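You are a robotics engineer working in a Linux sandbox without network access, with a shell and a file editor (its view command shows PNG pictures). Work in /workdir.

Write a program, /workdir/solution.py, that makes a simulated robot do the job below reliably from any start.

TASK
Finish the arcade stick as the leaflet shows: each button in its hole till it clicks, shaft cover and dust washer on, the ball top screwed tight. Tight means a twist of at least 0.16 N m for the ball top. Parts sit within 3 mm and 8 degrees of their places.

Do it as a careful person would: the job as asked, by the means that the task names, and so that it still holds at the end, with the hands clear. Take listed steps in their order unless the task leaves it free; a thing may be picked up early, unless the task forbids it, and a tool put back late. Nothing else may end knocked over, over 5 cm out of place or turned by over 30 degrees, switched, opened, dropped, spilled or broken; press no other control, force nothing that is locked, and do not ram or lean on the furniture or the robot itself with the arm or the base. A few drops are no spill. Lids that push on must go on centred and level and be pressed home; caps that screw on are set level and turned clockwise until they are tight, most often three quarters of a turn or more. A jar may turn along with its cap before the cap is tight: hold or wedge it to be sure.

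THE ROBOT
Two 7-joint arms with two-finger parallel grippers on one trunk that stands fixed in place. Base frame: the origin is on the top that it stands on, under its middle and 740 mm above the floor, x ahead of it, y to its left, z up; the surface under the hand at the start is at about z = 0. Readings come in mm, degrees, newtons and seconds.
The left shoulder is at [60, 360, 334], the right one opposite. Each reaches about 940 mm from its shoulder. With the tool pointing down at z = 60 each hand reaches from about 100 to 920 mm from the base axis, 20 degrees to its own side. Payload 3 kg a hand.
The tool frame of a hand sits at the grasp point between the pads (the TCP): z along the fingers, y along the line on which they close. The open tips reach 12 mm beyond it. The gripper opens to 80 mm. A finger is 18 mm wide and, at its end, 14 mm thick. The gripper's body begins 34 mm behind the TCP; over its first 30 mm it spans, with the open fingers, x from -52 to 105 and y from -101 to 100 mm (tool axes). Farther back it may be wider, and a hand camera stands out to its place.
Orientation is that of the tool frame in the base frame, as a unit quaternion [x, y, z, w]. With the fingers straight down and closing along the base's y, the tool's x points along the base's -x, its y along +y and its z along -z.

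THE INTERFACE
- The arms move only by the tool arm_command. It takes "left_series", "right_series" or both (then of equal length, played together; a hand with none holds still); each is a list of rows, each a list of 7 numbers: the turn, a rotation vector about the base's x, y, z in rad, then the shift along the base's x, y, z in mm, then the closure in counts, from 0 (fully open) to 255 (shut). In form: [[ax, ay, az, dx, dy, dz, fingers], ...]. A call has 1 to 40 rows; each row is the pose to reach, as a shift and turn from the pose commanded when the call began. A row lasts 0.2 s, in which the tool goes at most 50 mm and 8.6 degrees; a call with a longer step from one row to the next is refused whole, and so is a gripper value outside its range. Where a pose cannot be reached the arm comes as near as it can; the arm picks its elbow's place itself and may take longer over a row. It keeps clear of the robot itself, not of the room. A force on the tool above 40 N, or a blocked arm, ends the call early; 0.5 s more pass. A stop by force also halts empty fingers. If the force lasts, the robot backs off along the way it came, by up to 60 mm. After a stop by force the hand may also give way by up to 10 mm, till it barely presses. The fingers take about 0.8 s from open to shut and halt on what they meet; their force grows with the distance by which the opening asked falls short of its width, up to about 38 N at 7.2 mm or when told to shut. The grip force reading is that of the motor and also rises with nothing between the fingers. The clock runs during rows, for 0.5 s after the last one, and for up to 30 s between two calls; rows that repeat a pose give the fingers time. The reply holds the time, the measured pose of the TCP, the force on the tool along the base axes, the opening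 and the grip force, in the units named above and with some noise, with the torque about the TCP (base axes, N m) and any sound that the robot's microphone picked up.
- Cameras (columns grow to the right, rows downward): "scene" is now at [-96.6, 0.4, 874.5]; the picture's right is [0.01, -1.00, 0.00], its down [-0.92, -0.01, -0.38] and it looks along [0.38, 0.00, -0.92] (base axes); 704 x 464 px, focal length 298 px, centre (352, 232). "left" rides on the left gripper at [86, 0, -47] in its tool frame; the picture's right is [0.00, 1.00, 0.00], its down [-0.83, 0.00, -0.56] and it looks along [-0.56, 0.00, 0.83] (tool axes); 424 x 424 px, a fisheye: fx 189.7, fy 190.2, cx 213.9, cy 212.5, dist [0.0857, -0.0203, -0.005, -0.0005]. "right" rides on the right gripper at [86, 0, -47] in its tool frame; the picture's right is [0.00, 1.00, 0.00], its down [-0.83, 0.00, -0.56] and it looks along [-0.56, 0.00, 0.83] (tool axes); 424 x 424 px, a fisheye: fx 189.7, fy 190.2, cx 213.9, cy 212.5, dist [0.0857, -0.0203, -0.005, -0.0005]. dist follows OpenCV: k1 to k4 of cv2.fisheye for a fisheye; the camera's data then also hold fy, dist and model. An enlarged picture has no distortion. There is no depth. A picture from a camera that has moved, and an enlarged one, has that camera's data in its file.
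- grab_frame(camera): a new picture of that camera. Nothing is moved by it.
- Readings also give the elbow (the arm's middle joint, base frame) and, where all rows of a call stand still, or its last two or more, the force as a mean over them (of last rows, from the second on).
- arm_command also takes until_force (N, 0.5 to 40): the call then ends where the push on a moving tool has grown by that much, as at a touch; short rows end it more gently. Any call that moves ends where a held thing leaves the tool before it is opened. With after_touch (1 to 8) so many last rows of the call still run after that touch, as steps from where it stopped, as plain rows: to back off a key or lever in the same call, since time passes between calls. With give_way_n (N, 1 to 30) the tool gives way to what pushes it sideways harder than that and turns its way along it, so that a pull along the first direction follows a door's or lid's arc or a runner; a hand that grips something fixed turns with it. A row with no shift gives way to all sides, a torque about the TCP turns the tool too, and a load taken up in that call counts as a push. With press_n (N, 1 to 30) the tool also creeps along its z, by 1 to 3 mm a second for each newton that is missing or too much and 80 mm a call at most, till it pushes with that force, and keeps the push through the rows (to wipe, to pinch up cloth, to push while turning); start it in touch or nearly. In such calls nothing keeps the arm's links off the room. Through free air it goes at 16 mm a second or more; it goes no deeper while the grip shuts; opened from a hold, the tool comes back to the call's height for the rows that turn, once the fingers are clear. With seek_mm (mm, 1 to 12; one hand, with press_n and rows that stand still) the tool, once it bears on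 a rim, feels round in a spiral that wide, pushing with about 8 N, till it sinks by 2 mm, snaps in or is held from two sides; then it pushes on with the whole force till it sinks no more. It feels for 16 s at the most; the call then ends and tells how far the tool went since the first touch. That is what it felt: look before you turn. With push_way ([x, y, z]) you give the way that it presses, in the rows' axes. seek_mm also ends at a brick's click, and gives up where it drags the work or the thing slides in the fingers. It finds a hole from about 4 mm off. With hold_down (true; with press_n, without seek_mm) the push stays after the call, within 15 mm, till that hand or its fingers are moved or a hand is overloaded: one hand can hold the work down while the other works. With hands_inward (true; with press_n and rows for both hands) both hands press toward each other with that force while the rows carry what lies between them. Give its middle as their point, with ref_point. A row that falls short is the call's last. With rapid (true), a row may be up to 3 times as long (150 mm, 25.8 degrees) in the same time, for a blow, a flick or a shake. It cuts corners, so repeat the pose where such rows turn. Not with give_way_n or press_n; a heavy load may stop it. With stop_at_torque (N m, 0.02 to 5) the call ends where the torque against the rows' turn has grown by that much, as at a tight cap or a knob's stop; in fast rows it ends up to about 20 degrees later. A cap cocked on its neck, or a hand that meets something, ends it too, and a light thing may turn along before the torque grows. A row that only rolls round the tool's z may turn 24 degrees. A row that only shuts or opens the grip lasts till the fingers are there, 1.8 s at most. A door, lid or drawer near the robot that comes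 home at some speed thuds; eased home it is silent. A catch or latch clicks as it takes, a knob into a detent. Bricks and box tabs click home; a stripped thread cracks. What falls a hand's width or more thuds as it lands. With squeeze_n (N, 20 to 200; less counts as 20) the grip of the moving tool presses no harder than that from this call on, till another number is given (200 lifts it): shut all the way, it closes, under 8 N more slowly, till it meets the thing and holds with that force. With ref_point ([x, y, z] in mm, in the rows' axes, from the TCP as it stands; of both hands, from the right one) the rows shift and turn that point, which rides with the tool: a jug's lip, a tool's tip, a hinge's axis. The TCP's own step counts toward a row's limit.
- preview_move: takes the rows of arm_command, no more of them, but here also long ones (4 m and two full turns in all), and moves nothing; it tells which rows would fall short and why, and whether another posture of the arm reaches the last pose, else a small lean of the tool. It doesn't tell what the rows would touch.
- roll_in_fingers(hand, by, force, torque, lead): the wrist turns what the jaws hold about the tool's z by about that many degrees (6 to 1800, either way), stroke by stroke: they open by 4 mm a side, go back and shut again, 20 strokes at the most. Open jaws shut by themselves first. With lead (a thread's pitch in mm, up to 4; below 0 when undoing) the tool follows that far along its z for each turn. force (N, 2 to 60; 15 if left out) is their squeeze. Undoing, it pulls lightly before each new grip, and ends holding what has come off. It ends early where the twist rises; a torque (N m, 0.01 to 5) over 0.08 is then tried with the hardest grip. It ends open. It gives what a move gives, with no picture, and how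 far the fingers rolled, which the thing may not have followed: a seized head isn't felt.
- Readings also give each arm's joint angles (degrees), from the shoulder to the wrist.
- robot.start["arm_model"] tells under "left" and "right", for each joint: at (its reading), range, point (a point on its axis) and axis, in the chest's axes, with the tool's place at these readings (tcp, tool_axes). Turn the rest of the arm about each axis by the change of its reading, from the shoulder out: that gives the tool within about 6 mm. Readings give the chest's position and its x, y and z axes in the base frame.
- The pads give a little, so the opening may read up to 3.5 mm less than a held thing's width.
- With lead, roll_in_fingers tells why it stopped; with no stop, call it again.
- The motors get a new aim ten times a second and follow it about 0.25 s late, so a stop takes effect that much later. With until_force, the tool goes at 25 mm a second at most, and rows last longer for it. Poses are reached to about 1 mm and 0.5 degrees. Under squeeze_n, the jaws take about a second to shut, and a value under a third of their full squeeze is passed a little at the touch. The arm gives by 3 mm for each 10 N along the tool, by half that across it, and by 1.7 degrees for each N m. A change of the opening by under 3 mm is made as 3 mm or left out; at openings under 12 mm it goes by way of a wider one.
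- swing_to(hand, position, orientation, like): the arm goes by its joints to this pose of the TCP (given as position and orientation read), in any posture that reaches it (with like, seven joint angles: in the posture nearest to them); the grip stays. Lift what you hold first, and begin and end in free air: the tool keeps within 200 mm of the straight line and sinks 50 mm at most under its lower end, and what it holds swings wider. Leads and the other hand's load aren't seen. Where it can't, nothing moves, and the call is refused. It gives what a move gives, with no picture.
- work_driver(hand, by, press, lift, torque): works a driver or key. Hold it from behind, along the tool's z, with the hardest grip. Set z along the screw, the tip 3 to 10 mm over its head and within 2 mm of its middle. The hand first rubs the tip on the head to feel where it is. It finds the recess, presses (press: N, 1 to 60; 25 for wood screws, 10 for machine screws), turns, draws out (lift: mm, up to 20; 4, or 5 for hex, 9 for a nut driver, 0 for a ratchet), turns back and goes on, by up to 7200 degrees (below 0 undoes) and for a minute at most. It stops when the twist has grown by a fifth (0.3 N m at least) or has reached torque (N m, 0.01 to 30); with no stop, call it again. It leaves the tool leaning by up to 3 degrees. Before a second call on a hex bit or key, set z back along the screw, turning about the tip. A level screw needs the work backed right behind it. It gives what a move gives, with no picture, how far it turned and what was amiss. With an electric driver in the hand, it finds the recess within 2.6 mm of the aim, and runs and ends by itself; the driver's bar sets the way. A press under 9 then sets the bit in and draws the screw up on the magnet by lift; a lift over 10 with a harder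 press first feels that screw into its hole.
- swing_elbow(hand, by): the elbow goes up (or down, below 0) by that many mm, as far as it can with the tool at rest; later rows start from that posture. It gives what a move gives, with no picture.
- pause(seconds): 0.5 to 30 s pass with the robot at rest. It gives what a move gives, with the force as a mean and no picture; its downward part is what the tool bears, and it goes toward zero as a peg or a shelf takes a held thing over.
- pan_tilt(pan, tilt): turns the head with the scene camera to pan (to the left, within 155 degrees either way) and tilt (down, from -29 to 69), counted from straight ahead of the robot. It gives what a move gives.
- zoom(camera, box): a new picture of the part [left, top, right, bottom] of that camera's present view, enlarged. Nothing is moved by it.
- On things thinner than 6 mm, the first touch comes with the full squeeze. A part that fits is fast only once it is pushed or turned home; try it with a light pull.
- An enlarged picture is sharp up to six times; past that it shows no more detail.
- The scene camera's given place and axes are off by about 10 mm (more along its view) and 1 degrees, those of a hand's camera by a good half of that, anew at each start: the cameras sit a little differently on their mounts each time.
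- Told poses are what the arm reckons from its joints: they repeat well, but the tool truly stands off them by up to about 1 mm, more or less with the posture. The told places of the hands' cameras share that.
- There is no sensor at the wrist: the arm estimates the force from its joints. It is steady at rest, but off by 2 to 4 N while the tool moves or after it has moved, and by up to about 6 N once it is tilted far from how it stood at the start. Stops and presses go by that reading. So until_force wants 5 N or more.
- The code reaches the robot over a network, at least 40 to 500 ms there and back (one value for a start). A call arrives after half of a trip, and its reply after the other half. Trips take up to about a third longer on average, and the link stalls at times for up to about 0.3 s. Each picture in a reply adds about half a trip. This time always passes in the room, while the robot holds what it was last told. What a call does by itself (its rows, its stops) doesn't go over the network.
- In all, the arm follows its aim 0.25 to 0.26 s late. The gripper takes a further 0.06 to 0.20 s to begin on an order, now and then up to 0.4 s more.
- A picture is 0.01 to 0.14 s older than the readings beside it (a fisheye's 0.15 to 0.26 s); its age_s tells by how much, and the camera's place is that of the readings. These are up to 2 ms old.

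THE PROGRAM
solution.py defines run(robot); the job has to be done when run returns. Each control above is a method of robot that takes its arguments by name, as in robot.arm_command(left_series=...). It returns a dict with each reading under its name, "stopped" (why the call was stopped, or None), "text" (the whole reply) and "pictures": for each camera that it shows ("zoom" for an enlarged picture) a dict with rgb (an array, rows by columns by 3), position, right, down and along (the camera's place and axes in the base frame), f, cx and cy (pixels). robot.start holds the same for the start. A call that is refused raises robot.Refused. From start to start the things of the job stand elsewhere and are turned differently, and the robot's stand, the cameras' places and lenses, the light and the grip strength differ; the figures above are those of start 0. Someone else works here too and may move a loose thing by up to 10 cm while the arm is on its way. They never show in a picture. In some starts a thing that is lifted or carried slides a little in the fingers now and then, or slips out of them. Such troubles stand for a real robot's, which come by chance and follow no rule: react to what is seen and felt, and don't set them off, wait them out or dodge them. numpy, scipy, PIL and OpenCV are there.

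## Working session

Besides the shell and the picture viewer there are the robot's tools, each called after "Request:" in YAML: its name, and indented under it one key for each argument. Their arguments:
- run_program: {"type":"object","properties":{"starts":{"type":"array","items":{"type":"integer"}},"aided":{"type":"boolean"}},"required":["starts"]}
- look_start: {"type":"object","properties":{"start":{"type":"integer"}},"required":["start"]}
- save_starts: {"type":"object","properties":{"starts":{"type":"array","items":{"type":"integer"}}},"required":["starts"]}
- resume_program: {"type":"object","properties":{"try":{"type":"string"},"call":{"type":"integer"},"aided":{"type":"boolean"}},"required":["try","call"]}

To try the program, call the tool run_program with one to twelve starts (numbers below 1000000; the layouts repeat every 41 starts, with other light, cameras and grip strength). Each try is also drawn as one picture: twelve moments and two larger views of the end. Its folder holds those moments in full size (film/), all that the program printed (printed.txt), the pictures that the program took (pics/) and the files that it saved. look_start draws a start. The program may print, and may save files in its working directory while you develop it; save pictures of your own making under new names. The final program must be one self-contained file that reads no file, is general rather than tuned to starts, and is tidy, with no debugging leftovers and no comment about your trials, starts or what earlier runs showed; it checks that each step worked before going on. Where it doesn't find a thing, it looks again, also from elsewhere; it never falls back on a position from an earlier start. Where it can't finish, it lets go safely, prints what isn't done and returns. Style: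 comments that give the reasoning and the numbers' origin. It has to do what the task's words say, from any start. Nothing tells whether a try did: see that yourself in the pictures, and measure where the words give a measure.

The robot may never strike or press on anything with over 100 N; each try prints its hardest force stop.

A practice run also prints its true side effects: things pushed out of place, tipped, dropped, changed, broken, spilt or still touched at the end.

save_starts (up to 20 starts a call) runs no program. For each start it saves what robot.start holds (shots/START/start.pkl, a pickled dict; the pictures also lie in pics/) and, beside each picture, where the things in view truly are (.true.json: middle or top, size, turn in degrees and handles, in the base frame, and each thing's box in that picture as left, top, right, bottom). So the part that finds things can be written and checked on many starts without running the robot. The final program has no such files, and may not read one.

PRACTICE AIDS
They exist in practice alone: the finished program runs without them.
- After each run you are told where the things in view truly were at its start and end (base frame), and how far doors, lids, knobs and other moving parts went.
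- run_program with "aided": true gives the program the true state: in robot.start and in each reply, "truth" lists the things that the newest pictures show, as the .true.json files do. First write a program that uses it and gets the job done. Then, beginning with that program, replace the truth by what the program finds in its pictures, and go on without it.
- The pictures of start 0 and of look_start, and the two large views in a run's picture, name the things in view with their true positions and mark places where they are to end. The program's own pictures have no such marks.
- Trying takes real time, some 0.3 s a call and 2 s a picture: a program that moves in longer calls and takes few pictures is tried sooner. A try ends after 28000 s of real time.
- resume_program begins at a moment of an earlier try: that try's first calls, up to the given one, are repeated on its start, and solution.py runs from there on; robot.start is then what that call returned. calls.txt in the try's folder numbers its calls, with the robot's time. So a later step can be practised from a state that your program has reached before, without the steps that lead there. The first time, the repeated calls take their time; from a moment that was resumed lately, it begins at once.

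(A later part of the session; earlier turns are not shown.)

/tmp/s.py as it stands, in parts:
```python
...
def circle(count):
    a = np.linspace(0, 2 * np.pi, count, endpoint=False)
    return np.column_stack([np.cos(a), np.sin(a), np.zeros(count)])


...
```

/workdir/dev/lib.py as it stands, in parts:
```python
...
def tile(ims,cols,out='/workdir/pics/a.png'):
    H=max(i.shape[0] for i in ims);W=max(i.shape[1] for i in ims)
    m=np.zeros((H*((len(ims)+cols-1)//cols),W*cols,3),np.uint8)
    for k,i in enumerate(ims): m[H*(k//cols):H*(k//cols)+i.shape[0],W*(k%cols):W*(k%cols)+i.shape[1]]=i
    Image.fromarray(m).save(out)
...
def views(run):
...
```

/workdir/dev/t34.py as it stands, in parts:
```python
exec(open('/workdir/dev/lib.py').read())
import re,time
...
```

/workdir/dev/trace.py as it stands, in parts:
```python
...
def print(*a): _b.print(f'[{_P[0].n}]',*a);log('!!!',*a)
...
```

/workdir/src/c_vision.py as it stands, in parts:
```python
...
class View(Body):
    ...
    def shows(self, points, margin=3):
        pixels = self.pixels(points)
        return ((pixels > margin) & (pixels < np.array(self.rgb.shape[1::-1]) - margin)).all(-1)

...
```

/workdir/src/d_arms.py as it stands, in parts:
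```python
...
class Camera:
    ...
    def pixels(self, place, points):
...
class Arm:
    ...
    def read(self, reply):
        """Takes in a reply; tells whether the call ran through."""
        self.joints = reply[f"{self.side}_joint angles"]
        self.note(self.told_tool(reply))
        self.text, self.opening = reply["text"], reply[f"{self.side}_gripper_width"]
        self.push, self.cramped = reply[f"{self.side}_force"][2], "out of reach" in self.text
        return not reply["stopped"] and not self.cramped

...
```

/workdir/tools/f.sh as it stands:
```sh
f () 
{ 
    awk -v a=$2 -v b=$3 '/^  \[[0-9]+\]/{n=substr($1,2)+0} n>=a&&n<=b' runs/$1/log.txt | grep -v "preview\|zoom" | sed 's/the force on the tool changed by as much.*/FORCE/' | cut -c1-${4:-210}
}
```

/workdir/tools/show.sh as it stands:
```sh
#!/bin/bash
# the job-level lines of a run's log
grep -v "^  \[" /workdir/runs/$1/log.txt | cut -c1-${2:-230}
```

Request:
run_program:
  starts: [95,123,124,125,126,127,128,129]
  aided: true

```text
start 95: the program ran to its end; ended at 748 s after 322 calls; force stops 0; side effects: none; picture: runs/045_start95/film.png
truly, at the start (base frame, mm): arcade stick case middle [320.0, 35.0, 45.0], turned -90.0 degrees; shaft cover middle [447.0, -81.0, 14.0], turned 159.0 degrees; dust washer middle [333.0, 276.0, 23.0], turned -92.0 degrees; large blue button middle [185.0, -213.0, 14.0], turned 33.0 degrees; large yellow button middle [216.0, 260.0, 14.0], turned -169.0 degrees; large red button middle [271.0, -192.0, 14.0], turned 110.0 degrees; large green button middle [278.0, -267.0, 14.0], turned 77.0 degrees; large red button middle [151.0, -41.0, 14.0], turned 66.0 degrees; large blue button middle [400.0, -185.0, 14.0], turned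 -2.0 degrees; small orange button middle [120.0, 29.0, 14.0], turned 110.0 degrees; ball top middle [474.0, 241.0, 16.0], turned -115.0 degrees; arcade stick leaflet middle [606.0, -15.0, 133.0], turned -87.0 degrees; hard drive middle [408.0, 367.0, 54.0], turned -90.0 degrees; hard drive middle [408.0, 405.0, 54.0], turned -90.0 degrees; antenna middle [334.0, 361.0, 47.0], turned -90.0 degrees; hard drive middle [408.0, 443.0, 54.0], turned -90.0 degrees
truly, at the end (base frame, mm): arcade stick case middle [320.0, 35.0, 45.0], turned -90.0 degrees; shaft cover middle [311.0, 113.0, 66.0], turned -157.0 degrees; dust washer middle [311.0, 113.0, 53.0], turned -12.0 degrees; large blue button middle [185.0, -213.0, 14.0], turned 33.0 degrees; large yellow button middle [216.0, 260.0, 14.0], turned -169.0 degrees; large red button middle [271.0, -192.0, 14.0], turned 110.0 degrees; large green button middle [278.0, -267.0, 14.0], turned 77.0 degrees; large red button middle [151.0, -41.0, 14.0], turned 66.0 degrees; large blue button middle [400.0, -185.0, 14.0], turned -2.0 degrees; small orange button middle [120.0, 29.0, 14.0], turned 110.0 degrees; ball top middle [311.0, 113.0, 97.0], turned -33.0 degrees; server frame middle [320.0, 685.0, 25.0], turned -90.0 degrees; hard drive middle [408.0, 481.0, 54.0], turned -90.0 degrees; thumb nut middle [334.0, 481.0, 26.0], turned -90.0 degrees; drive spacer middle [465.0, 685.0, 10.0], turned -90.0 degrees; hard drive middle [408.0, 443.0, 54.0], turned -90.0 degrees
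[70] Setback: dev drop
[121] Setback: dev drop
[156] Setback: dev drop
[181] Setback: dev drop
[194] Setback: no dust washer is at [314. 113.]
[258] Setback: dev drop
[322] done 3 The arcade stick is finished.

start 123: the program ran to its end; ended at 655 s after 300 calls; force stops 0; side effects: none; picture: runs/045_start123/film.png
truly, at the start (base frame, mm): arcade stick case middle [320.0, -15.0, 45.0], turned -90.0 degrees; shaft cover middle [296.0, 224.0, 14.0], turned -127.0 degrees; dust washer middle [387.0, 227.0, 23.0], turned -93.0 degrees; large blue button middle [421.0, -183.0, 14.0], turned 77.0 degrees; large yellow button middle [450.0, -5.0, 14.0], turned -53.0 degrees; large red button middle [310.0, -309.0, 14.0], turned 81.0 degrees; large green button middle [100.0, -134.0, 14.0], turned -18.0 degrees; large red button middle [170.0, 7.0, 14.0], turned 39.0 degrees; large blue button middle [254.0, -249.0, 14.0], turned 54.0 degrees; small orange button middle [84.0, 91.0, 14.0], turned 175.0 degrees; ball top middle [170.0, 98.0, 16.0], turned 23.0 degrees; arcade stick leaflet middle [597.0, -45.0, 133.0], turned -87.0 degrees; hard drive middle [408.0, 317.0, 54.0], turned -90.0 degrees; hard drive middle [408.0, 355.0, 54.0], turned -90.0 degrees; peg board middle [408.0, 204.0, 13.0], turned -93.0 degrees; hard drive middle [408.0, 393.0, 54.0], turned -90.0 degrees
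truly, at the end (base frame, mm): arcade stick case middle [319.0, -15.0, 45.0], turned -89.0 degrees; shaft cover middle [310.0, 63.0, 66.0], turned -123.0 degrees; dust washer middle [311.0, 63.0, 53.0], turned -107.0 degrees; large blue button middle [421.0, -183.0, 14.0], turned 77.0 degrees; large yellow button middle [450.0, -5.0, 14.0], turned -53.0 degrees; large red button middle [310.0, -309.0, 14.0], turned 81.0 degrees; large green button middle [100.0, -134.0, 14.0], turned -18.0 degrees; large red button middle [170.0, 7.0, 14.0], turned 39.0 degrees; large blue button middle [254.0, -249.0, 14.0], turned 54.0 degrees; small orange button middle [84.0, 91.0, 14.0], turned 175.0 degrees; ball top middle [310.0, 63.0, 97.0], turned -37.0 degrees; server frame middle [320.0, 635.0, 25.0], turned -90.0 degrees; drive spacer middle [465.0, 635.0, 10.0], turned -90.0 degrees; hard drive middle [408.0, 431.0, 54.0], turned -90.0 degrees; game server leaflet middle [618.0, 635.0, 133.0], turned -90.0 degrees; thumb nut middle [334.0, 431.0, 26.0], turned -90.0 degrees
[69] Setback: dev drop
[120] Setback: dev drop
[143] Setback: dev drop
[165] Setback: dev drop
[235] Setback: dev drop
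[300] done 3 The arcade stick is finished.

start 124: the program ran to its end; ended at 1033 s after 424 calls; force stops 0; side effects: none; picture: runs/045_start124/film.png
truly, at the start (base frame, mm): arcade stick case middle [204.0, -72.0, 45.0], turned 106.0 degrees; shaft cover middle [364.0, 55.0, 14.0], turned -48.0 degrees; dust washer middle [310.0, 182.0, 23.0], turned -88.0 degrees; large blue button middle [218.0, -312.0, 14.0], turned -44.0 degrees; large yellow button middle [89.0, 135.0, 14.0], turned 17.0 degrees; large red button middle [361.0, -377.0, 14.0], turned -109.0 degrees; large green button middle [406.0, -170.0, 14.0], turned -33.0 degrees; large red button middle [327.0, -288.0, 14.0], turned -27.0 degrees; large blue button middle [434.0, -259.0, 14.0], turned 112.0 degrees; small orange button middle [514.0, 213.0, 14.0], turned -36.0 degrees; ball top middle [193.0, 122.0, 16.0], turned 42.0 degrees; arcade stick leaflet middle [585.0, -114.0, 133.0], turned -93.0 degrees; hard drive middle [408.0, 267.0, 54.0], turned -90.0 degrees; hard drive middle [408.0, 305.0, 54.0], turned -90.0 degrees; hard drive middle [408.0, 343.0, 54.0], turned -90.0 degrees; hard drive middle [408.0, 381.0, 54.0], turned -90.0 degrees
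truly, at the end (base frame, mm): arcade stick case middle [204.0, -72.0, 45.0], turned 106.0 degrees; shaft cover middle [234.0, -145.0, 66.0], turned -105.0 degrees; dust washer middle [234.0, -144.0, 53.0], turned 180.0 degrees; large blue button middle [218.0, -312.0, 14.0], turned -44.0 degrees; large yellow button middle [89.0, 135.0, 14.0], turned 17.0 degrees; large red button middle [361.0, -377.0, 14.0], turned -109.0 degrees; large green button middle [406.0, -170.0, 14.0], turned -33.0 degrees; large red button middle [327.0, -288.0, 14.0], turned -27.0 degrees; large blue button middle [434.0, -259.0, 14.0], turned 112.0 degrees; small orange button middle [514.0, 213.0, 14.0], turned -36.0 degrees; ball top middle [234.0, -145.0, 97.0], turned -45.0 degrees; server frame middle [320.0, 585.0, 25.0], turned -90.0 degrees; drive spacer middle [465.0, 585.0, 10.0], turned -90.0 degrees; game server leaflet middle [619.0, 585.0, 133.0], turned -90.0 degrees; card holder middle [340.0, 847.0, 11.0], turned -90.0 degrees
[76] Setback: dev drop
[131] Setback: dev drop
[154] Setback: no dust washer is at [312. 103.]
[182] Setback: dev drop
[214] Setback: dev drop
[275] Setback: dev drop
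[424] done 3 The arcade stick is finished.

start 125: the program ran to its end; ended at 2009 s after 943 calls; force stops 0; side effects: none; picture: runs/045_start125/film.png
truly, at the start (base frame, mm): arcade stick case middle [248.0, 31.0, 45.0], turned 172.0 degrees; shaft cover middle [395.0, -159.0, 14.0], turned 178.0 degrees; dust washer middle [366.0, 284.0, 23.0], turned -118.0 degrees; large blue button middle [115.0, -121.0, 14.0], turned -30.0 degrees; large yellow button middle [163.0, 265.0, 14.0], turned -158.0 degrees; large red button middle [411.0, -235.0, 14.0], turned -172.0 degrees; large green button middle [205.0, -270.0, 14.0], turned 71.0 degrees; large red button middle [342.0, -207.0, 14.0], turned -88.0 degrees; large blue button middle [190.0, -153.0, 14.0], turned 165.0 degrees; small orange button middle [463.0, 75.0, 14.0], turned 31.0 degrees; ball top middle [268.0, 225.0, 16.0], turned 109.0 degrees; hard drive middle [408.0, 367.0, 54.0], turned -90.0 degrees; hard drive middle [408.0, 405.0, 54.0], turned -90.0 degrees; hard drive middle [408.0, 443.0, 54.0], turned -90.0 degrees; hard drive middle [408.0, 481.0, 54.0], turned -90.0 degrees; arcade stick leaflet middle [614.0, 58.0, 133.0], turned -89.0 degrees
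truly, at the end (base frame, mm): arcade stick case middle [248.0, 31.0, 45.0], turned 172.0 degrees; dust washer middle [383.0, 327.0, 9.0], turned 90.0 degrees; large blue button middle [115.0, -121.0, 14.0], turned -30.0 degrees; large yellow button middle [163.0, 265.0, 14.0], turned -158.0 degrees; large red button middle [411.0, -235.0, 14.0], turned -172.0 degrees; large green button middle [205.0, -270.0, 14.0], turned 71.0 degrees; large red button middle [342.0, -207.0, 14.0], turned -88.0 degrees; large blue button middle [190.0, -153.0, 14.0], turned 165.0 degrees; small orange button middle [463.0, 75.0, 14.0], turned 31.0 degrees; ball top middle [268.0, 225.0, 16.0], turned 109.0 degrees; server frame middle [320.0, 685.0, 25.0], turned -90.0 degrees; hard drive middle [408.0, 481.0, 54.0], turned -90.0 degrees; thumb nut middle [334.0, 481.0, 26.0], turned -90.0 degrees; drive spacer middle [465.0, 685.0, 10.0], turned -90.0 degrees; hard drive middle [408.0, 443.0, 54.0], turned -90.0 degrees; large heat sink middle [272.0, 469.0, 35.0], turned -90.0 degrees
[75] Setback: dev drop
[128] Setback: dev drop
[146] Setback: no dust washer is at [374. 315.]
[160] Setback: no dust washer is at [330.  27.]
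[194] Setback: a move was stopped
[209] Setback: no dust washer is at [330.  27.]
[223] Setback: no dust washer is at [361. 664.]
[257] Setback: no dust washer is at [391. 323.]
[337] Setback: no dust washer is at [477. 524.]
[416] Setback: no dust washer is at [374. 315.]
[439] Setback: no dust washer is at [262. -50.]
[520] Setback: a move was stopped
[602] Setback: the fingers met something
[681] Setback: a move was stopped
[762] Setback: the fingers met something
[851] Setback: the fingers met something
[936] Setback: no dust washer is at [391. 323.]
[943] done 1

start 126: the program ran to its end; ended at 788 s after 337 calls; force stops 0; side effects: none; picture: runs/045_start126/film.png
truly, at the start (base frame, mm): arcade stick case middle [327.0, -107.0, 45.0], turned -86.0 degrees; dust washer middle [320.0, 132.0, 23.0], turned -73.0 degrees; large blue button middle [388.0, -325.0, 14.0], turned 46.0 degrees; large yellow button middle [143.0, 37.0, 14.0], turned 143.0 degrees; large red button middle [81.0, -231.0, 14.0], turned -95.0 degrees; large green button middle [387.0, -409.0, 14.0], turned 6.0 degrees; large red button middle [207.0, -334.0, 14.0], turned 11.0 degrees; large blue button middle [129.0, -87.0, 14.0], turned 98.0 degrees; small orange button middle [157.0, 108.0, 14.0], turned -128.0 degrees; ball top middle [228.0, 203.0, 16.0], turned -152.0 degrees; arcade stick leaflet middle [594.0, -37.0, 133.0], turned -86.0 degrees; hard drive middle [408.0, 267.0, 54.0], turned -90.0 degrees; hard drive middle [408.0, 305.0, 54.0], turned -90.0 degrees; hard drive middle [408.0, 343.0, 54.0], turned -90.0 degrees
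truly, at the end (base frame, mm): arcade stick case middle [327.0, -108.0, 45.0], turned -86.0 degrees; shaft cover middle [313.0, -30.0, 66.0], turned -160.0 degrees; dust washer middle [312.0, -30.0, 53.0], turned 14.0 degrees; large blue button middle [388.0, -325.0, 14.0], turned 46.0 degrees; large yellow button middle [143.0, 37.0, 14.0], turned 143.0 degrees; large red button middle [81.0, -231.0, 14.0], turned -95.0 degrees; large green button middle [387.0, -409.0, 14.0], turned 6.0 degrees; large red button middle [207.0, -334.0, 14.0], turned 11.0 degrees; large blue button middle [129.0, -87.0, 14.0], turned 98.0 degrees; small orange button middle [157.0, 108.0, 14.0], turned -128.0 degrees; ball top middle [313.0, -30.0, 97.0], turned -130.0 degrees; server frame middle [320.0, 585.0, 25.0], turned -90.0 degrees; drive spacer middle [465.0, 585.0, 10.0], turned -90.0 degrees; game server leaflet middle [619.0, 585.0, 133.0], turned -90.0 degrees
[72] Setback: dev drop
[128] Setback: dev drop
[157] Setback: dev drop
[208] Setback: dev drop
[266] Setback: dev drop
[337] done 3 The arcade stick is finished.

start 127: the program ran to its end; ended at 967 s after 361 calls; force stops 0; side effects: none; picture: runs/045_start127/film.png
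truly, at the start (base frame, mm): arcade stick case middle [171.0, -14.0, 45.0], turned 79.0 degrees; shaft cover middle [169.0, 202.0, 14.0], turned 120.0 degrees; dust washer middle [345.0, 297.0, 23.0], turned -88.0 degrees; large blue button middle [324.0, 131.0, 14.0], turned 76.0 degrees; large yellow button middle [325.0, 50.0, 14.0], turned 10.0 degrees; large red button middle [322.0, -109.0, 14.0], turned 110.0 degrees; large green button middle [135.0, -224.0, 14.0], turned 160.0 degrees; large red button middle [464.0, -148.0, 14.0], turned -22.0 degrees; large blue button middle [318.0, -185.0, 14.0], turned -20.0 degrees; small orange button middle [433.0, 193.0, 14.0], turned 9.0 degrees; ball top middle [426.0, 65.0, 16.0], turned 87.0 degrees; arcade stick leaflet middle [583.0, 116.0, 133.0], turned -91.0 degrees; hard drive middle [408.0, 367.0, 54.0], turned -90.0 degrees; hard drive middle [408.0, 405.0, 54.0], turned -90.0 degrees; peg board middle [368.0, 276.0, 13.0], turned -88.0 degrees; hard drive middle [408.0, 443.0, 54.0], turned -90.0 degrees
truly, at the end (base frame, mm): arcade stick case middle [170.0, -13.0, 45.0], turned 79.0 degrees; shaft cover middle [163.0, -92.0, 66.0], turned 32.0 degrees; dust washer middle [163.0, -92.0, 53.0], turned 34.0 degrees; large blue button middle [324.0, 131.0, 14.0], turned 76.0 degrees; large yellow button middle [325.0, 50.0, 14.0], turned 10.0 degrees; large red button middle [322.0, -109.0, 14.0], turned 110.0 degrees; large green button middle [135.0, -224.0, 14.0], turned 160.0 degrees; large red button middle [464.0, -148.0, 14.0], turned -22.0 degrees; large blue button middle [318.0, -185.0, 14.0], turned -20.0 degrees; small orange button middle [433.0, 193.0, 14.0], turned 9.0 degrees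; ball top middle [163.0, -91.0, 97.0], turned -11.0 degrees; server frame middle [320.0, 685.0, 25.0], turned -90.0 degrees; hard drive middle [408.0, 481.0, 54.0], turned -90.0 degrees; thumb nut middle [334.0, 481.0, 26.0], turned -90.0 degrees; drive spacer middle [465.0, 685.0, 10.0], turned -90.0 degrees; hard drive middle [408.0, 443.0, 54.0], turned -90.0 degrees
[83] Setback: dev drop
[164] Setback: dev drop
[187] Setback: dev drop
[236] Setback: dev drop
[294] Setback: dev drop
[361] done 3 The arcade stick is finished.

start 128: the program ran to its end; ended at 883 s after 488 calls; force stops 0; side effects: none; picture: runs/045_start128/film.png
truly, at the start (base frame, mm): arcade stick case middle [320.0, -65.0, 45.0], turned -90.0 degrees; shaft cover middle [189.0, -2.0, 14.0], turned -114.0 degrees; dust washer middle [343.0, 172.0, 23.0], turned -90.0 degrees; large blue button middle [282.0, -255.0, 14.0], turned -14.0 degrees; large yellow button middle [157.0, 252.0, 14.0], turned -13.0 degrees; large red button middle [387.0, -257.0, 14.0], turned 131.0 degrees; large green button middle [449.0, -54.0, 14.0], turned 108.0 degrees; large red button middle [101.0, -160.0, 14.0], turned 45.0 degrees; large blue button middle [366.0, -334.0, 14.0], turned 149.0 degrees; small orange button middle [204.0, 115.0, 14.0], turned -151.0 degrees; ball top middle [195.0, -155.0, 16.0], turned -78.0 degrees; arcade stick leaflet middle [601.0, -24.0, 133.0], turned -90.0 degrees; hard drive middle [408.0, 267.0, 54.0], turned -90.0 degrees; hard drive middle [408.0, 305.0, 54.0], turned -90.0 degrees; hard drive middle [408.0, 343.0, 54.0], turned -90.0 degrees; peg board middle [365.0, 150.0, 13.0], turned -90.0 degrees
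truly, at the end (base frame, mm): arcade stick case middle [320.0, -65.0, 45.0], turned -90.0 degrees; dust washer middle [431.0, 137.0, 6.0], turned -146.0 degrees; large blue button middle [282.0, -255.0, 14.0], turned -14.0 degrees; large yellow button middle [157.0, 252.0, 14.0], turned -13.0 degrees; large red button middle [387.0, -257.0, 14.0], turned 131.0 degrees; large green button middle [449.0, -54.0, 14.0], turned 108.0 degrees; large red button middle [101.0, -160.0, 14.0], turned 45.0 degrees; large blue button middle [366.0, -334.0, 14.0], turned 149.0 degrees; small orange button middle [204.0, 115.0, 14.0], turned -151.0 degrees; ball top middle [195.0, -155.0, 16.0], turned -78.0 degrees; server frame middle [320.0, 585.0, 25.0], turned -90.0 degrees; drive spacer middle [465.0, 585.0, 10.0], turned -90.0 degrees; game server leaflet middle [619.0, 585.0, 133.0], turned -90.0 degrees; card holder middle [340.0, 847.0, 11.0], turned -90.0 degrees
[69] Setback: dev drop
[122] Setback: dev drop
[167] Setback: the dust washer is not between the fingers
[190] Setback: the dust washer is not between the fingers
[213] Setback: the dust washer is not between the fingers
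[236] Setback: the dust washer is not between the fingers
[259] Setback: the dust washer is not between the fingers
[282] Setback: the dust washer is not between the fingers
[305] Setback: the dust washer is not between the fingers
[328] Setback: the dust washer is not between the fingers
[351] Setback: the dust washer is not between the fingers
[374] Setback: the dust washer is not between the fingers
[402] Setback: the dust washer is not between the fingers
[425] Setback: the dust washer is not between the fingers
[459] Setback: the dust washer is not between the fingers
[481] Setback: the dust washer is not between the fingers
[488] done 1

start 129: the program ran to its end; ended at 859 s after 358 calls; force stops 0; side effects: none; picture: runs/045_start129/film.png
truly, at the start (base frame, mm): arcade stick case middle [270.0, 35.0, 45.0], turned -90.0 degrees; shaft cover middle [403.0, 174.0, 14.0], turned -5.0 degrees; dust washer middle [297.0, 284.0, 23.0], turned -89.0 degrees; large blue button middle [270.0, -175.0, 14.0], turned -177.0 degrees; large yellow button middle [219.0, 243.0, 14.0], turned 73.0 degrees; large red button middle [175.0, -196.0, 14.0], turned 117.0 degrees; large green button middle [148.0, 4.0, 14.0], turned 158.0 degrees; large red button middle [250.0, -290.0, 14.0], turned 152.0 degrees; large blue button middle [403.0, 2.0, 14.0], turned -49.0 degrees; small orange button middle [187.0, 308.0, 14.0], turned 112.0 degrees; ball top middle [421.0, 214.0, 16.0], turned 160.0 degrees; arcade stick leaflet middle [545.0, 42.0, 133.0], turned -89.0 degrees; hard drive middle [358.0, 443.0, 54.0], turned -90.0 degrees; hard drive middle [358.0, 405.0, 54.0], turned -90.0 degrees; hard drive middle [358.0, 481.0, 54.0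], turned -90.0 degrees; hard drive middle [358.0, 367.0, 54.0], turned -90.0 degrees
truly, at the end (base frame, mm): arcade stick case middle [268.0, 34.0, 45.0], turned -89.0 degrees; shaft cover middle [259.0, 112.0, 66.0], turned 27.0 degrees; dust washer middle [259.0, 112.0, 53.0], turned -179.0 degrees; large blue button middle [270.0, -175.0, 14.0], turned -177.0 degrees; large yellow button middle [219.0, 243.0, 14.0], turned 73.0 degrees; large red button middle [175.0, -196.0, 14.0], turned 117.0 degrees; large green button middle [148.0, 4.0, 14.0], turned 158.0 degrees; large red button middle [250.0, -290.0, 14.0], turned 152.0 degrees; large blue button middle [403.0, 2.0, 14.0], turned -49.0 degrees; small orange button middle [187.0, 308.0, 14.0], turned 112.0 degrees; ball top middle [259.0, 112.0, 97.0], turned -17.0 degrees; hard drive middle [358.0, 481.0, 54.0], turned -90.0 degrees; server frame middle [270.0, 685.0, 25.0], turned -90.0 degrees; game server leaflet middle [568.0, 685.0, 133.0], turned -90.0 degrees; drive spacer middle [415.0, 685.0, 10.0], turned -90.0 degrees; hard drive middle [358.0, 443.0, 54.0], turned -90.0 degrees
[74] Setback: dev drop
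[130] Setback: dev drop
[153] Setback: dev drop
[179] Setback: dev drop
[231] Setback: dev drop
[358] done 3 The arcade stick is finished.
```

```bash
cd /workdir; tools/show.sh 045_start128 200 | sed -n '/DROPPED.*\]$/,$p' | tail -n +12 | head -60;  . tools/f.sh; f 045_start128 155 168
```

```text
CASE [319.77 -64.68  52.5 ] -90.19 moved [-0.48  0.1  -0.  ] support 0.83
CASE [320.01 -64.7   52.5 ] -90.22 moved [ 0.24 -0.02 -0.  ] support 0.82
SEATED shaft cover -0.18 off [0.31 0.33 0.  ] true tilt 0
=== STEP 8 dust washer
SURVEY red(103,-160) red(196,-155) red(205,116) red(388,-257) yel(157,253) gre(452,-54) blu(286,-257) blu(367,-335) dus(344,173) dus(477,292) board [343.4  172.61  -0.  ]
LOCATE [343.84 172.71  23.  ] 2.11 alone 1.0 [22.0, 10.0, 0]
PROSPECTS [312.31  13.33] [0. 0. 0. 0. 0.] [0. 0. 0. 0. 0.]
CHOOSE right [343.84 172.71  31.  ] yaw 105 pitch 0.0 cost 10.0 best 7.9 crowd 0.0 way [399, 135, 91]
EXAMINE dust washer spot off [0.84 0.71 0.  ] true tilt 0 | found dust washer [343.49 172.4   22.96] tilt 0.2 off [ 0.49  0.4  -0.04] true tilt 0 [('dus', 7, 0.95), ('dus', 16, 0.95)]
CHOOSE right [343.49 172.4   30.96] yaw 105 pitch 0.0 cost 2.7 best 2.7 crowd 0.0 way [135, 135, 90]
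DROPPED [351.5 168.8  92.1] [([408.0, 144.0, 14.0], 161)]
!!! Setback: dev drop
=== STEP 8 dust washer
SURVEY red(103,-160) red(196,-155) red(205,116) red(388,-257) yel(157,253) gre(452,-54) blu(286,-257) blu(367,-335) dus(403,142) dus(477,292) board [343.4  172.61  -0.  ]
LOCATE [402.54 142.32  23.  ] 1.59 alone 1.0 [22.0, 10.0, 0]
PROSPECTS [312.31  13.33] [0. 0. 0. 0. 0.] [0. 0. 0. 0. 0.]
CHOOSE left [402.54 142.32  31.  ] yaw -45 pitch 0.0 cost 6.4 best 5.2 crowd 0.0 way [399, 135, 91]
EXAMINE dust washer spot off [-5.46 -1.68  9.  ] true tilt 161 | found dust washer [408.09 143.77  13.9 ] tilt 18.9 off [ 0.09 -0.23 -0.1 ] true tilt 161 [('dus', 7, 0.47), ('dus', 16, 0.48), ('dus', 
CHOOSE left [408.09 143.77  45.  ] yaw -45 pitch 0.0 cost 601.9 best 8.3 crowd 0.0 way [135, 135, 105]
EXAMINE dust washer spot off [-5.46 -1.68  9.  ] true tilt 161 | found dust washer [407.96 143.93  13.99] tilt 18.8 off [-0.04 -0.07 -0.01] true tilt 161 [('dus', 7, 0.48), ('dus', 16, 0.48), ('dus', 
CHOOSE left [407.96 143.93  45.06] yaw -45 pitch 0.0 cost 612.4 best 34.1 crowd 0.0 way [135, 135, 105]
=== STEP 8 dust washer
SURVEY red(103,-160) red(196,-155) red(205,116) red(387,-257) yel(157,253) gre(453,-54) blu(286,-256) blu(367,-335) dus(325,14) dus(421,133) dus(477,292) dus(477,334) board [343.4  172.61  -0.  ]
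LOCATE [421.36 132.78  23.  ] 1.48 alone 1.0 [22.0, 10.0, 0]
PROSPECTS [312.31  13.33] [0. 0. 0. 0. 0.] [0. 0. 0. 0. 0.]
CHOOSE left [421.36 132.78  31.  ] yaw 0 pitch 0.0 cost 5.6 best 5.3 crowd 0.0 way [400, 135, 91]
EXAMINE dust washer spot off [-8.64 -2.22 16.  ] true tilt 163 | found dust washer [426.01 135.68  13.36] tilt 20.3 off [-3.99  0.68  6.36] true tilt 163 [('dus', 7, 0.41), ('dus', 16, 0.41), ('dus', 
CHOOSE left [426.72 135.69  21.54] yaw 1 pitch 18.0 cost 7.3 best 3.8 crowd 0.0 way [135, 135, 79]
EXAMINE dust washer spot off [-8.64 -2.22 16.  ] true tilt 163 | found dust washer [427.89 135.62  13.31] tilt 21.7 off [-2.11  0.62  6.31] true tilt 163 [('dus', 7, 0.51), ('dus', 16, 0.51), ('dus', 
CHOOSE left [428.75 135.62  21.55] yaw 1 pitch 21.0 cost 15.9 best 12.3 crowd 0.0 way [135, 135, 79]
!!! Setback: the dust washer is not between the fingers
=== STEP 8 dust washer
SURVEY red(103,-160) red(196,-155) red(205,116) red(388,-257) yel(157,253) gre(452,-54) blu(286,-256) blu(367,-335) dus(421,126) dus(477,292) board [343.4  172.61  -0.  ]
LOCATE [421.45 125.75  23.  ] 1.44 alone 1.0 [22.0, 10.0, 0]
PROSPECTS [312.31  13.33] [0. 0. 0. 0. 0.] [0. 0. 0. 0. 0.]
CHOOSE left [421.3  125.9   31.02] yaw -45 pitch -6.0 cost 13.9 best 5.3 crowd 0.0 way [400, 135, 90]
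EXAMINE dust washer spot off [-9.55 -2.25 17.  ] true tilt 163 | found dust washer [427.53 131.79  13.19] tilt 20.0 off [-3.47  3.79  7.19] true tilt 163 [('dus', 7, 0.36), ('dus', 16, 0.37), ('dus', 
CHOOSE left [428.23 131.73  21.45] yaw -5 pitch 18.0 cost 31.1 best 8.5 crowd 0.0 way [135, 135, 79]
EXAMINE dust washer spot off [-9.55 -2.25 17.  ] true tilt 163 | found dust washer [428.53 129.    13.26] tilt 21.6 off [-2.47  1.    7.26] true tilt 163 [('dus', 7, 0.51), ('dus', 16, 0.51), ('dus', 
CHOOSE left [429.24 128.97  21.44] yaw -2 pitch 18.0 cost 36.3 best 13.2 crowd 0.0 way [135, 135, 79]
!!! Setback: the dust washer is not between the fingers
=== STEP 8 dust washer
SURVEY red(103,-160) red(196,-155) red(205,116) red(388,-257) yel(157,253) gre(451,-54) blu(286,-256) blu(367,-335) dus(421,135) dus(477,292) board [343.4  172.61  -0.  ]
LOCATE [421.1  135.31  23.  ] 1.46 alone 1.0 [22.0, 10.0, 0]
PROSPECTS [312.31  13.33] [0. 0. 0. 0. 0.] [0. 0. 0. 0. 0.]
CHOOSE right [421.1  135.31  31.  ] yaw 0 pitch 0.0 cost 12.7 best 5.3 crowd 0.0 way [400, 135, 91]
EXAMINE dust washer spot off [-8.9  -2.69 16.  ] true tilt 163 | found dust washer [425.85 137.46  13.4 ] tilt 20.6 off [-4.15 -0.54  6.4 ] true tilt 163 [('dus', 7, 0.41), ('dus', 16, 0.41), ('dus', 
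CHOOSE right [426.71 137.46  21.72] yaw 1 pitch 21.0 cost 14.0 best 3.9 crowd 0.0 way [135, 135, 79]
EXAMINE dust washer spot off [-8.9  -2.69 16.  ] true tilt 163 | found dust washer [428.23 137.78  13.28] tilt 22.3 off [-1.77 -0.22  6.28] true tilt 163 [('dus', 7, 0.54), ('dus', 16, 0.54), ('dus', 
CHOOSE right [428.94 137.77  21.46] yaw -1 pitch 18.0 cost 22.8 best 13.2 crowd 0.0 way [135, 135, 79]
!!! Setback: the dust washer is not between the fingers
=== STEP 8 dust washer
SURVEY red(103,-160) red(196,-155) red(205,116) red(388,-257) yel(157,253) gre(452,-54) blu(286,-257) blu(367,-335) dus(421,135) dus(477,292) board [343.4  172.61  -0.  ]
LOCATE [421.05 135.29  23.  ] 1.46 alone 1.0 [22.0, 10.0, 0]
PROSPECTS [312.31  13.33] [0. 0. 0. 0. 0.] [0. 0. 0. 0. 0.]
CHOOSE left [421.05 135.29  31.  ] yaw 15 pitch 0.0 cost 15.3 best 5.3 crowd 0.0 way [399, 135, 91]
EXAMINE dust washer spot off [-8.95 -2.71 16.  ] true tilt 163 | found dust washer [426.28 136.86  13.25] tilt 20.4 off [-3.72 -1.14  6.25] true tilt 163 [('dus', 7, 0.39), ('dus', 16, 0.38), ('dus', 
CHOOSE left [427.14 136.87  21.62] yaw 1 pitch 21.0 cost 50.9 best 5.2 crowd 0.0 way [135, 135, 79]
EXAMINE dust washer spot off [-8.95 -2.71 16.  ] true tilt 163 | found dust washer [428.28 137.91  13.15] tilt 21.8 off [-1.72 -0.09  6.15] true tilt 163 [('dus', 7, 0.53), ('dus', 16, 0.53), ('dus', 
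CHOOSE left [424.62 137.99  23.12] yaw -1 pitch 21.0 cost 72.8 best 13.2 crowd 0.0 way [135, 135, 80]
  [155] 270.1s arm l 9  at [421.5, 133.6, 134.2] f [-1.4, -2.0, -1.3] tz -0.03 w 47.6 
  [156] 272.6s arm l 5 {'until_force': 12} at [421.8, 132.7, 91.9] f [-2.4, -1.2, 0.9] tz 0.08 w 47.6 
EXAMINE dust washer spot off [-8.64 -2.22 16.  ] true tilt 163 | found dust washer [426.01 135.68  13.36] tilt 20.3 off [-3.99  0.68  6.36] true tilt 163 [('dus', 7, 0.41), ('dus', 16, 0.41), ('dus', 12, 0.72)]
CHOOSE left [426.72 135.69  21.54] yaw 1 pitch 18.0 cost 7.3 best 3.8 crowd 0.0 way [135, 135, 79]
  [159] 275.8s arm l 4  at [421.5, 132.8, 135.1] f [-1.4, -0.3, -1.3] tz -0.09 w 47.6 
  [160] 277.6s arm l 6  at [455.2, 136.0, 134.3] f [-2.4, -1.7, -0.5] tz -0.16 w 47.6 
  [161] 280.7s arm l 6 {'until_force': 12} at [437.8, 135.8, 80.6] f [1.3, -0.4, 0.1] tz 0.02 w 47.6 
EXAMINE dust washer spot off [-8.64 -2.22 16.  ] true tilt 163 | found dust washer [427.89 135.62  13.31] tilt 21.7 off [-2.11  0.62  6.31] true tilt 163 [('dus', 7, 0.51), ('dus', 16, 0.51), ('dus', 12, 0.72)]
CHOOSE left [428.75 135.62  21.55] yaw 1 pitch 21.0 cost 15.9 best 12.3 crowd 0.0 way [135, 135, 79]
  [164] 283.6s arm l 3  at [441.2, 135.8, 78.7] f [-0.3, -2.1, -0.6] tz -0.1 w 47.6 
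  [165] 285.4s arm l 6  at [428.9, 135.5, 46.8] f [0.0, -0.9, 0.8] tz -0.07 w 47.6 
  [166] 288.0s arm l 10 {'until_force': 8} at [428.8, 135.5, 21.4] f [0.8, -0.3, -0.3] tz 0.05 w 47.6 
  [167] 290.2s arm l 1 {'squeeze_n': 20} at [429.0, 135.5, 21.8] f [0.9, -0.5, -0.3] tz 0.04 w 0.0 
!!! Setback: the dust washer is not between the fingers
  [168] 291.1s arm l 1  at [429.0, 135.5, 21.8] f [1.0, -0.6, -0.4] tz 0.04 w 0.0 
```

```bash
cd /workdir; tools/show.sh 045_start125 210 | grep -v "CHOOSE.* 300\.\]\|PROSP\|=== STEP" | sed -n '22,100p'
```

```text
CASE [249.76  30.65  52.5 ] 172.58 moved [ 0.24  0.33 -0.  ] support 0.73
SEATED shaft cover -0.72 off [ 1.14 -0.49 -0.  ] true tilt 0
SURVEY red(269,224) red(343,-207) red(412,-235) red(465,74) yel(162,263) gre(206,-271) blu(117,-122) blu(191,-154) dus(366,283) dus(480,441) board [366.25 282.18  -0.  ]
LOCATE [365.84 282.64  23.  ] 2.11 alone 1.0 [22.0, 10.0, 0]
CHOOSE right [365.81 282.54  31.01] yaw 75 pitch -3.0 cost 11.8 best 11.3 crowd 0.0 way [400, 135, 90]
EXAMINE dust washer spot off [-0.16 -1.36  0.  ] true tilt 0 | found dust washer [365.97 282.77  22.72] tilt 0.4 off [-0.03 -1.23 -0.28] true tilt 0 [('dus', 7, 0.93), ('dus', 16, 0.93)]
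CHOOSE right [365.94 282.67  30.72] yaw 75 pitch -3.0 cost 4.4 best 4.4 crowd 0.0 way [135, 135, 90]
CHOOSE right [328.27  29.    77.01] yaw 75 pitch -3.4 cost 2.1 best 2.1 crowd 0.0 way [108, 125, 125]
DROPPED [340.9 122.1 119.6] [([383.0, 327.0, 9.0], 154)]
!!! Setback: dev drop
SURVEY red(269,224) red(343,-207) red(412,-235) red(465,74) yel(162,263) gre(206,-272) blu(117,-122) blu(191,-154) dus(479,399) dus(480,441) board [366.25 282.18  -0.  ]
LOCATE [374.25 314.73  23.  ] 0.68 alone 0.67 [22.0, 10.0, 0]
CHOOSE left [374.25 312.36  31.63] yaw -90 pitch 42.0 cost 31.0 best 12.0 crowd 0.0 way [399, 135, 82]
EXAMINE dust washer spot off [ -8.75 -12.27  14.  ] true tilt 154 | found dust washer [383.43 327.85   1.09] tilt 0.3 off [ 0.43  0.85 -7.91] true tilt 154 [('dus', 7, 0.64), ('dus', 16, 0.64), ('dus', 12, 0.26
CHOOSE left [383.43 328.26  16.47] yaw -90 pitch 39.0 cost 150.4 best 64.6 crowd 0.0 way [135, 135, 68]
EXAMINE dust washer spot off [ -8.75 -12.27  14.  ] true tilt 154 | found dust washer [383.19 326.39   1.02] tilt 0.1 off [ 0.19 -0.61 -7.98] true tilt 154 [('dus', 7, 0.53), ('dus', 16, 0.53), ('dus', 12, 0.3)
!!! Setback: no dust washer is at [374. 315.]
SURVEY red(269,224) red(343,-207) red(412,-235) red(465,74) yel(162,263) gre(206,-271) blu(117,-122) blu(191,-154) dus(479,400) dus(481,441) board [366.25 282.18  -0.  ]
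LOCATE [329.82  26.68  53.5 ] 0.29 alone 1.0 [52.5]
CHOOSE left [329.82  26.68  66.  ] yaw 0 pitch 0.0 cost 81.1 best 76.1 crowd 0.0 way [399, 135, 126]
EXAMINE dust washer spot off [ -53.18 -300.32   44.5 ] true tilt 154 | found dust washer [329.73  30.16  75.  ] tilt 65.1 off [ -53.27 -296.84   66.  ] true tilt 154 [('dus', 7, 0.2), ('dus', 16, 0.13), ('dus',
!!! Setback: no dust washer is at [330.  27.]
SURVEY red(269,224) red(343,-207) red(412,-235) red(465,74) yel(162,262) gre(206,-271) blu(117,-122) blu(191,-154) dus(480,441) board [366.25 282.18  -0.  ]
LOCATE [391.06 323.49  23.  ] 0.63 alone 0.68 [22.0, 10.0, 0]
CHOOSE right [391.06 323.49  31.  ] yaw 15 pitch 0.0 cost 503.9 best 10.3 crowd 0.0 way [400, 135, 91]
!!! Setback: a move was stopped
SURVEY red(269,224) red(343,-207) red(412,-235) red(465,74) yel(162,263) gre(206,-271) blu(117,-122) blu(191,-154) dus(480,441) board [366.25 282.18  -0.  ]
LOCATE [329.82  26.68  53.5 ] 0.27 alone 1.0 [52.5]
CHOOSE left [329.82  26.68  66.  ] yaw -30 pitch 0.0 cost 86.7 best 76.1 crowd 0.0 way [400, 135, 126]
EXAMINE dust washer spot off [ -53.18 -300.32   44.5 ] true tilt 154 | found dust washer [330.41  29.06  75.08] tilt 64.6 off [ -52.59 -297.94   66.08] true tilt 154 [('dus', 7, 0.2), ('dus', 16, 0.14), ('dus',
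!!! Setback: no dust washer is at [330.  27.]
SURVEY red(269,224) red(343,-207) red(412,-235) red(464,74) yel(162,262) gre(206,-271) blu(117,-122) blu(191,-154) dus(478,524) board [366.25 282.18  -0.  ]
LOCATE [361.01 664.35  23.  ] 0.34 alone 0.67 [22.0, 10.0, 0]
CHOOSE left [361.01 664.35  31.  ] yaw 15 pitch 0.0 cost 498.9 best 28.1 crowd 0.0 way [400, 135, 91]
EXAMINE dust washer spot off [-21.99 337.35  14.  ] true tilt 154 | found dust washer [359.94 670.24  23.06] tilt 63.0 off [-23.06 343.24  14.06] true tilt 154 [('dus', 7, 0.26), ('dus', 16, 0.24), ('dus', 12, 
!!! Setback: no dust washer is at [361. 664.]
SURVEY red(269,224) red(343,-207) red(412,-235) red(465,74) yel(162,263) gre(206,-271) blu(117,-122) blu(191,-154) dus(480,441) board [366.25 282.18  -0.  ]
LOCATE [391.   323.41  23.  ] 0.62 alone 0.68 [22.0, 10.0, 0]
CHOOSE right [391.   323.41  31.  ] yaw 210 pitch 0.0 cost 512.8 best 10.3 crowd 0.0 way [399, 135, 91]
EXAMINE dust washer spot off [ 8.   -3.59 14.  ] true tilt 154 | found dust washer [385.62 328.19  13.65] tilt 31.0 off [2.62 1.19 4.65] true tilt 154 [('dus', 7, 0.3), ('dus', 16, 0.31), ('dus', 12, 0.64)]
!!! Setback: no dust washer is at [391. 323.]
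SURVEY red(269,224) red(343,-207) red(412,-235) red(465,74) yel(162,263) gre(206,-271) blu(117,-122) blu(191,-154) dus(479,400) dus(480,441) board [366.25 282.18  -0.  ]
LOCATE [477.11 523.72  23.  ] 0.27 alone 0.73 [22.0, 10.0, 0]
CHOOSE left [477.11 523.72  31.  ] yaw -90 pitch 0.0 cost 541.6 best 5.6 crowd 0.0 way [400, 300, 91]
EXAMINE dust washer spot off [ 94.11 196.72  14.  ] true tilt 154 | found dust washer [477.27 524.28  19.2 ] tilt 44.7 off [ 94.27 197.28  10.2 ] true tilt 154 [('dus', 7, 0.07), ('dus', 16, 0.07), ('dus', 12, 
!!! Setback: no dust washer is at [477. 524.]
SURVEY red(269,224) red(343,-207) red(412,-235) red(464,74) yel(162,263) gre(206,-271) blu(117,-122) blu(191,-154) dus(479,400) dus(480,441) board [366.25 282.18  -0.  ]
LOCATE [374.02 314.68  23.  ] 0.67 alone 0.66 [22.0, 10.0, 0]
CHOOSE right [374.02 309.34  30.05] yaw 90 pitch -12.0 cost 54.7 best 12.1 crowd 0.0 way [400, 135, 89]
EXAMINE dust washer spot off [ -8.98 -12.32  14.  ] true tilt 154 | found dust washer [382.61 321.72  13.51] tilt 22.4 off [-0.39 -5.28  4.51] true tilt 154 [('dus', 7, 0.45), ('dus', 16, 0.46), ('dus', 12, 0.6
!!! Setback: no dust washer is at [374. 315.]
SURVEY red(269,224) red(343,-207) red(412,-235) red(465,74) yel(162,263) gre(206,-272) blu(117,-122) blu(191,-154) dus(479,400) dus(480,441) board [366.25 282.18  -0.  ]
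LOCATE [261.78 -49.72  53.5 ] 0.14 alone 1.0 [52.5]
CHOOSE left [261.78 -49.72  66.  ] yaw 0 pitch 0.0 cost 76.7 best 51.7 crowd 0.0 way [399, 135, 126]
EXAMINE dust washer spot off [-121.22 -376.72   44.5 ] true tilt 154 | found dust washer [256.32 -53.29  74.45] tilt 64.6 off [-126.68 -380.29   65.45] true tilt 154 [('dus', 7, 0.14), ('dus', 16, 0.14), ('dus'
!!! Setback: no dust washer is at [262. -50.]
SURVEY red(269,224) red(343,-207) red(412,-235) red(465,74) yel(162,263) gre(206,-271) blu(117,-122) blu(191,-154) dus(479,400) dus(480,441) board [366.25 282.18  -0.  ]
LOCATE [391.23 323.36  23.  ] 0.62 alone 0.68 [22.0, 10.0, 0]
CHOOSE left [395.65 325.91  30.74] yaw 30 pitch 3.0 cost 529.0 best 10.2 crowd 0.0 way [400, 135, 90]
!!! Setback: a move was stopped
SURVEY red(269,224) red(343,-207) red(412,-235) red(465,74) yel(162,263) gre(206,-271) blu(117,-122) blu(191,-154) dus(479,400) dus(480,441) board [366.25 282.18  -0.  ]
LOCATE [391.15 323.35  23.  ] 0.63 alone 0.68 [22.0, 10.0, 0]
CHOOSE right [394.69 326.88  31.  ] yaw 45 pitch 0.0 cost 535.9 best 10.3 crowd 0.0 way [399, 135, 91]
EXAMINE dust washer spot off [ 8.15 -3.65 14.  ] true tilt 154 | found dust washer [381.95 325.23  12.16] tilt 27.4 off [-1.05 -1.77  3.16] true tilt 154 [('dus', 7, 0.5), ('dus', 16, 0.5), ('dus', 12, 0.81)]
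CHOOSE right [381.95 325.23  45.7 ] yaw 87 pitch 0.0 cost 753.4 best 34.2 crowd 0.0 way [135, 135, 105]
EXAMINE dust washer spot off [ 8.15 -3.65 14.  ] true tilt 154 | found dust washer [382.85 325.09  12.  ] tilt 24.3 off [-0.15 -1.91  3.  ] true tilt 154 [('dus', 7, 0.61), ('dus', 16, 0.6), ('dus', 12, 0.81)]
CHOOSE right [382.85 325.09  44.72] yaw 95 pitch 0.0 cost 770.5 best 57.0 crowd 0.0 way [135, 135, 104]
!!! Setback: the fingers met something
SURVEY red(269,224) red(343,-207) red(412,-235) red(465,74) yel(162,263) gre(206,-271) blu(117,-122) blu(191,-154) dus(478,524) dus(480,441) board [366.25 282.18  -0.  ]
LOCATE [391.38 323.26  23.  ] 0.62 alone 0.68 [22.0, 10.0, 0]
CHOOSE left [396.31 324.58  30.74] yaw -165 pitch -3.0 cost 538.9 best 10.2 crowd 0.0 way [399, 135, 90]
!!! Setback: a move was stopped
SURVEY red(269,224) red(343,-207) red(412,-235) red(465,74) yel(162,263) gre(206,-271) blu(117,-122) blu(191,-154) dus(479,400) dus(480,441) board [366.25 282.18  -0.  ]
LOCATE [391.13 323.14  23.  ] 0.63 alone 0.68 [22.0, 10.0, 0]
CHOOSE right [394.67 326.68  31.  ] yaw 45 pitch 0.0 cost 540.8 best 10.3 crowd 0.0 way [400, 135, 91]
EXAMINE dust washer spot off [ 8.13 -3.86 14.  ] true tilt 154 | found dust washer [381.89 324.87  12.36] tilt 27.6 off [-1.11 -2.13  3.36] true tilt 154 [('dus', 7, 0.5), ('dus', 16, 0.5), ('dus', 12, 0.8)]
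CHOOSE right [381.89 324.87  45.96] yaw 73 pitch 0.0 cost 795.0 best 34.3 crowd 0.0 way [135, 135, 105]
EXAMINE dust washer spot off [ 8.13 -3.86 14.  ] true tilt 154 | found dust washer [382.48 324.26  12.63] tilt 25.6 off [-0.52 -2.74  3.63] true tilt 154 [('dus', 7, 0.57), ('dus', 16, 0.57), ('dus', 12, 0.79)]
CHOOSE right [382.48 324.26  45.75] yaw 64 pitch 0.0 cost 809.7 best 62.2 crowd 0.0 way [135, 135, 105]
```

```bash
cd /workdir; ls runs/045_start125/*.jpg | head -40 | xargs -n1 basename | tr '\n' ' '; python3 - <<'EOF'
exec(open('/workdir/dev/lib.py').read())
V=views('045_start125');print(list(V))
ims=[]
for n in list(V):
    if n>125 and n<620:
        v=V[n]['view'];p=np.array([383,327,9.])
        if v.shows(p[None])[0]:
            im=np.clip(v.rgb,0,255).astype(np.uint8);c=v.pixels(p);cv2.circle(im,(int(c[0]),int(c[1])),2,(255,0,255),-1);cv2.putText(im,str(n),(3,15),0,.5,(255,255,0));ims.append(cv2.resize(im,(330,330)))
tile(ims[:12],4)
EOF
```

```text
v064.jpg v088.jpg v099.jpg v100.jpg v105.jpg v106.jpg v117.jpg v141.jpg v146.jpg v160.jpg v209.jpg v223.jpg v257.jpg v337.jpg v416.jpg v439.jpg v593.jpg v598.jpg v753.jpg v758.jpg v842.jpg v847.jpg v931.jpg v936.jpg [14, 18, 22, 27, 40, 44, 48, 52, 64, 75, 88, 99, 100, 105, 106, 117, 128, 141, 146, 160, 175, 179, 187, 209, 223, 237, 241, 249, 257, 272, 276, 284, 292, 296, 304, 313, 317, 325, 329, 337, 351, 355, 363, 371, 375, 383, 392, 396, 404, 408, 416, 431, 439, 456, 460, 468, 476, 480, 488, 497, 501, 509, 513, 535, 539, 547, 555, 559, 563, 569, 573, 581, 585, 593, 598, 617, 621, 629, 637, 641, 649, 658, 662, 670, 674, 695, 699, 707, 715, 719, 723, 729, 733, 741, 745, 753, 758, 777, 781, 789, 797, 801, 809, 818, 822, 830, 834, 842, 847, 866, 870, 878, 886, 890, 898, 907, 911, 919, 923, 931, 936]
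```

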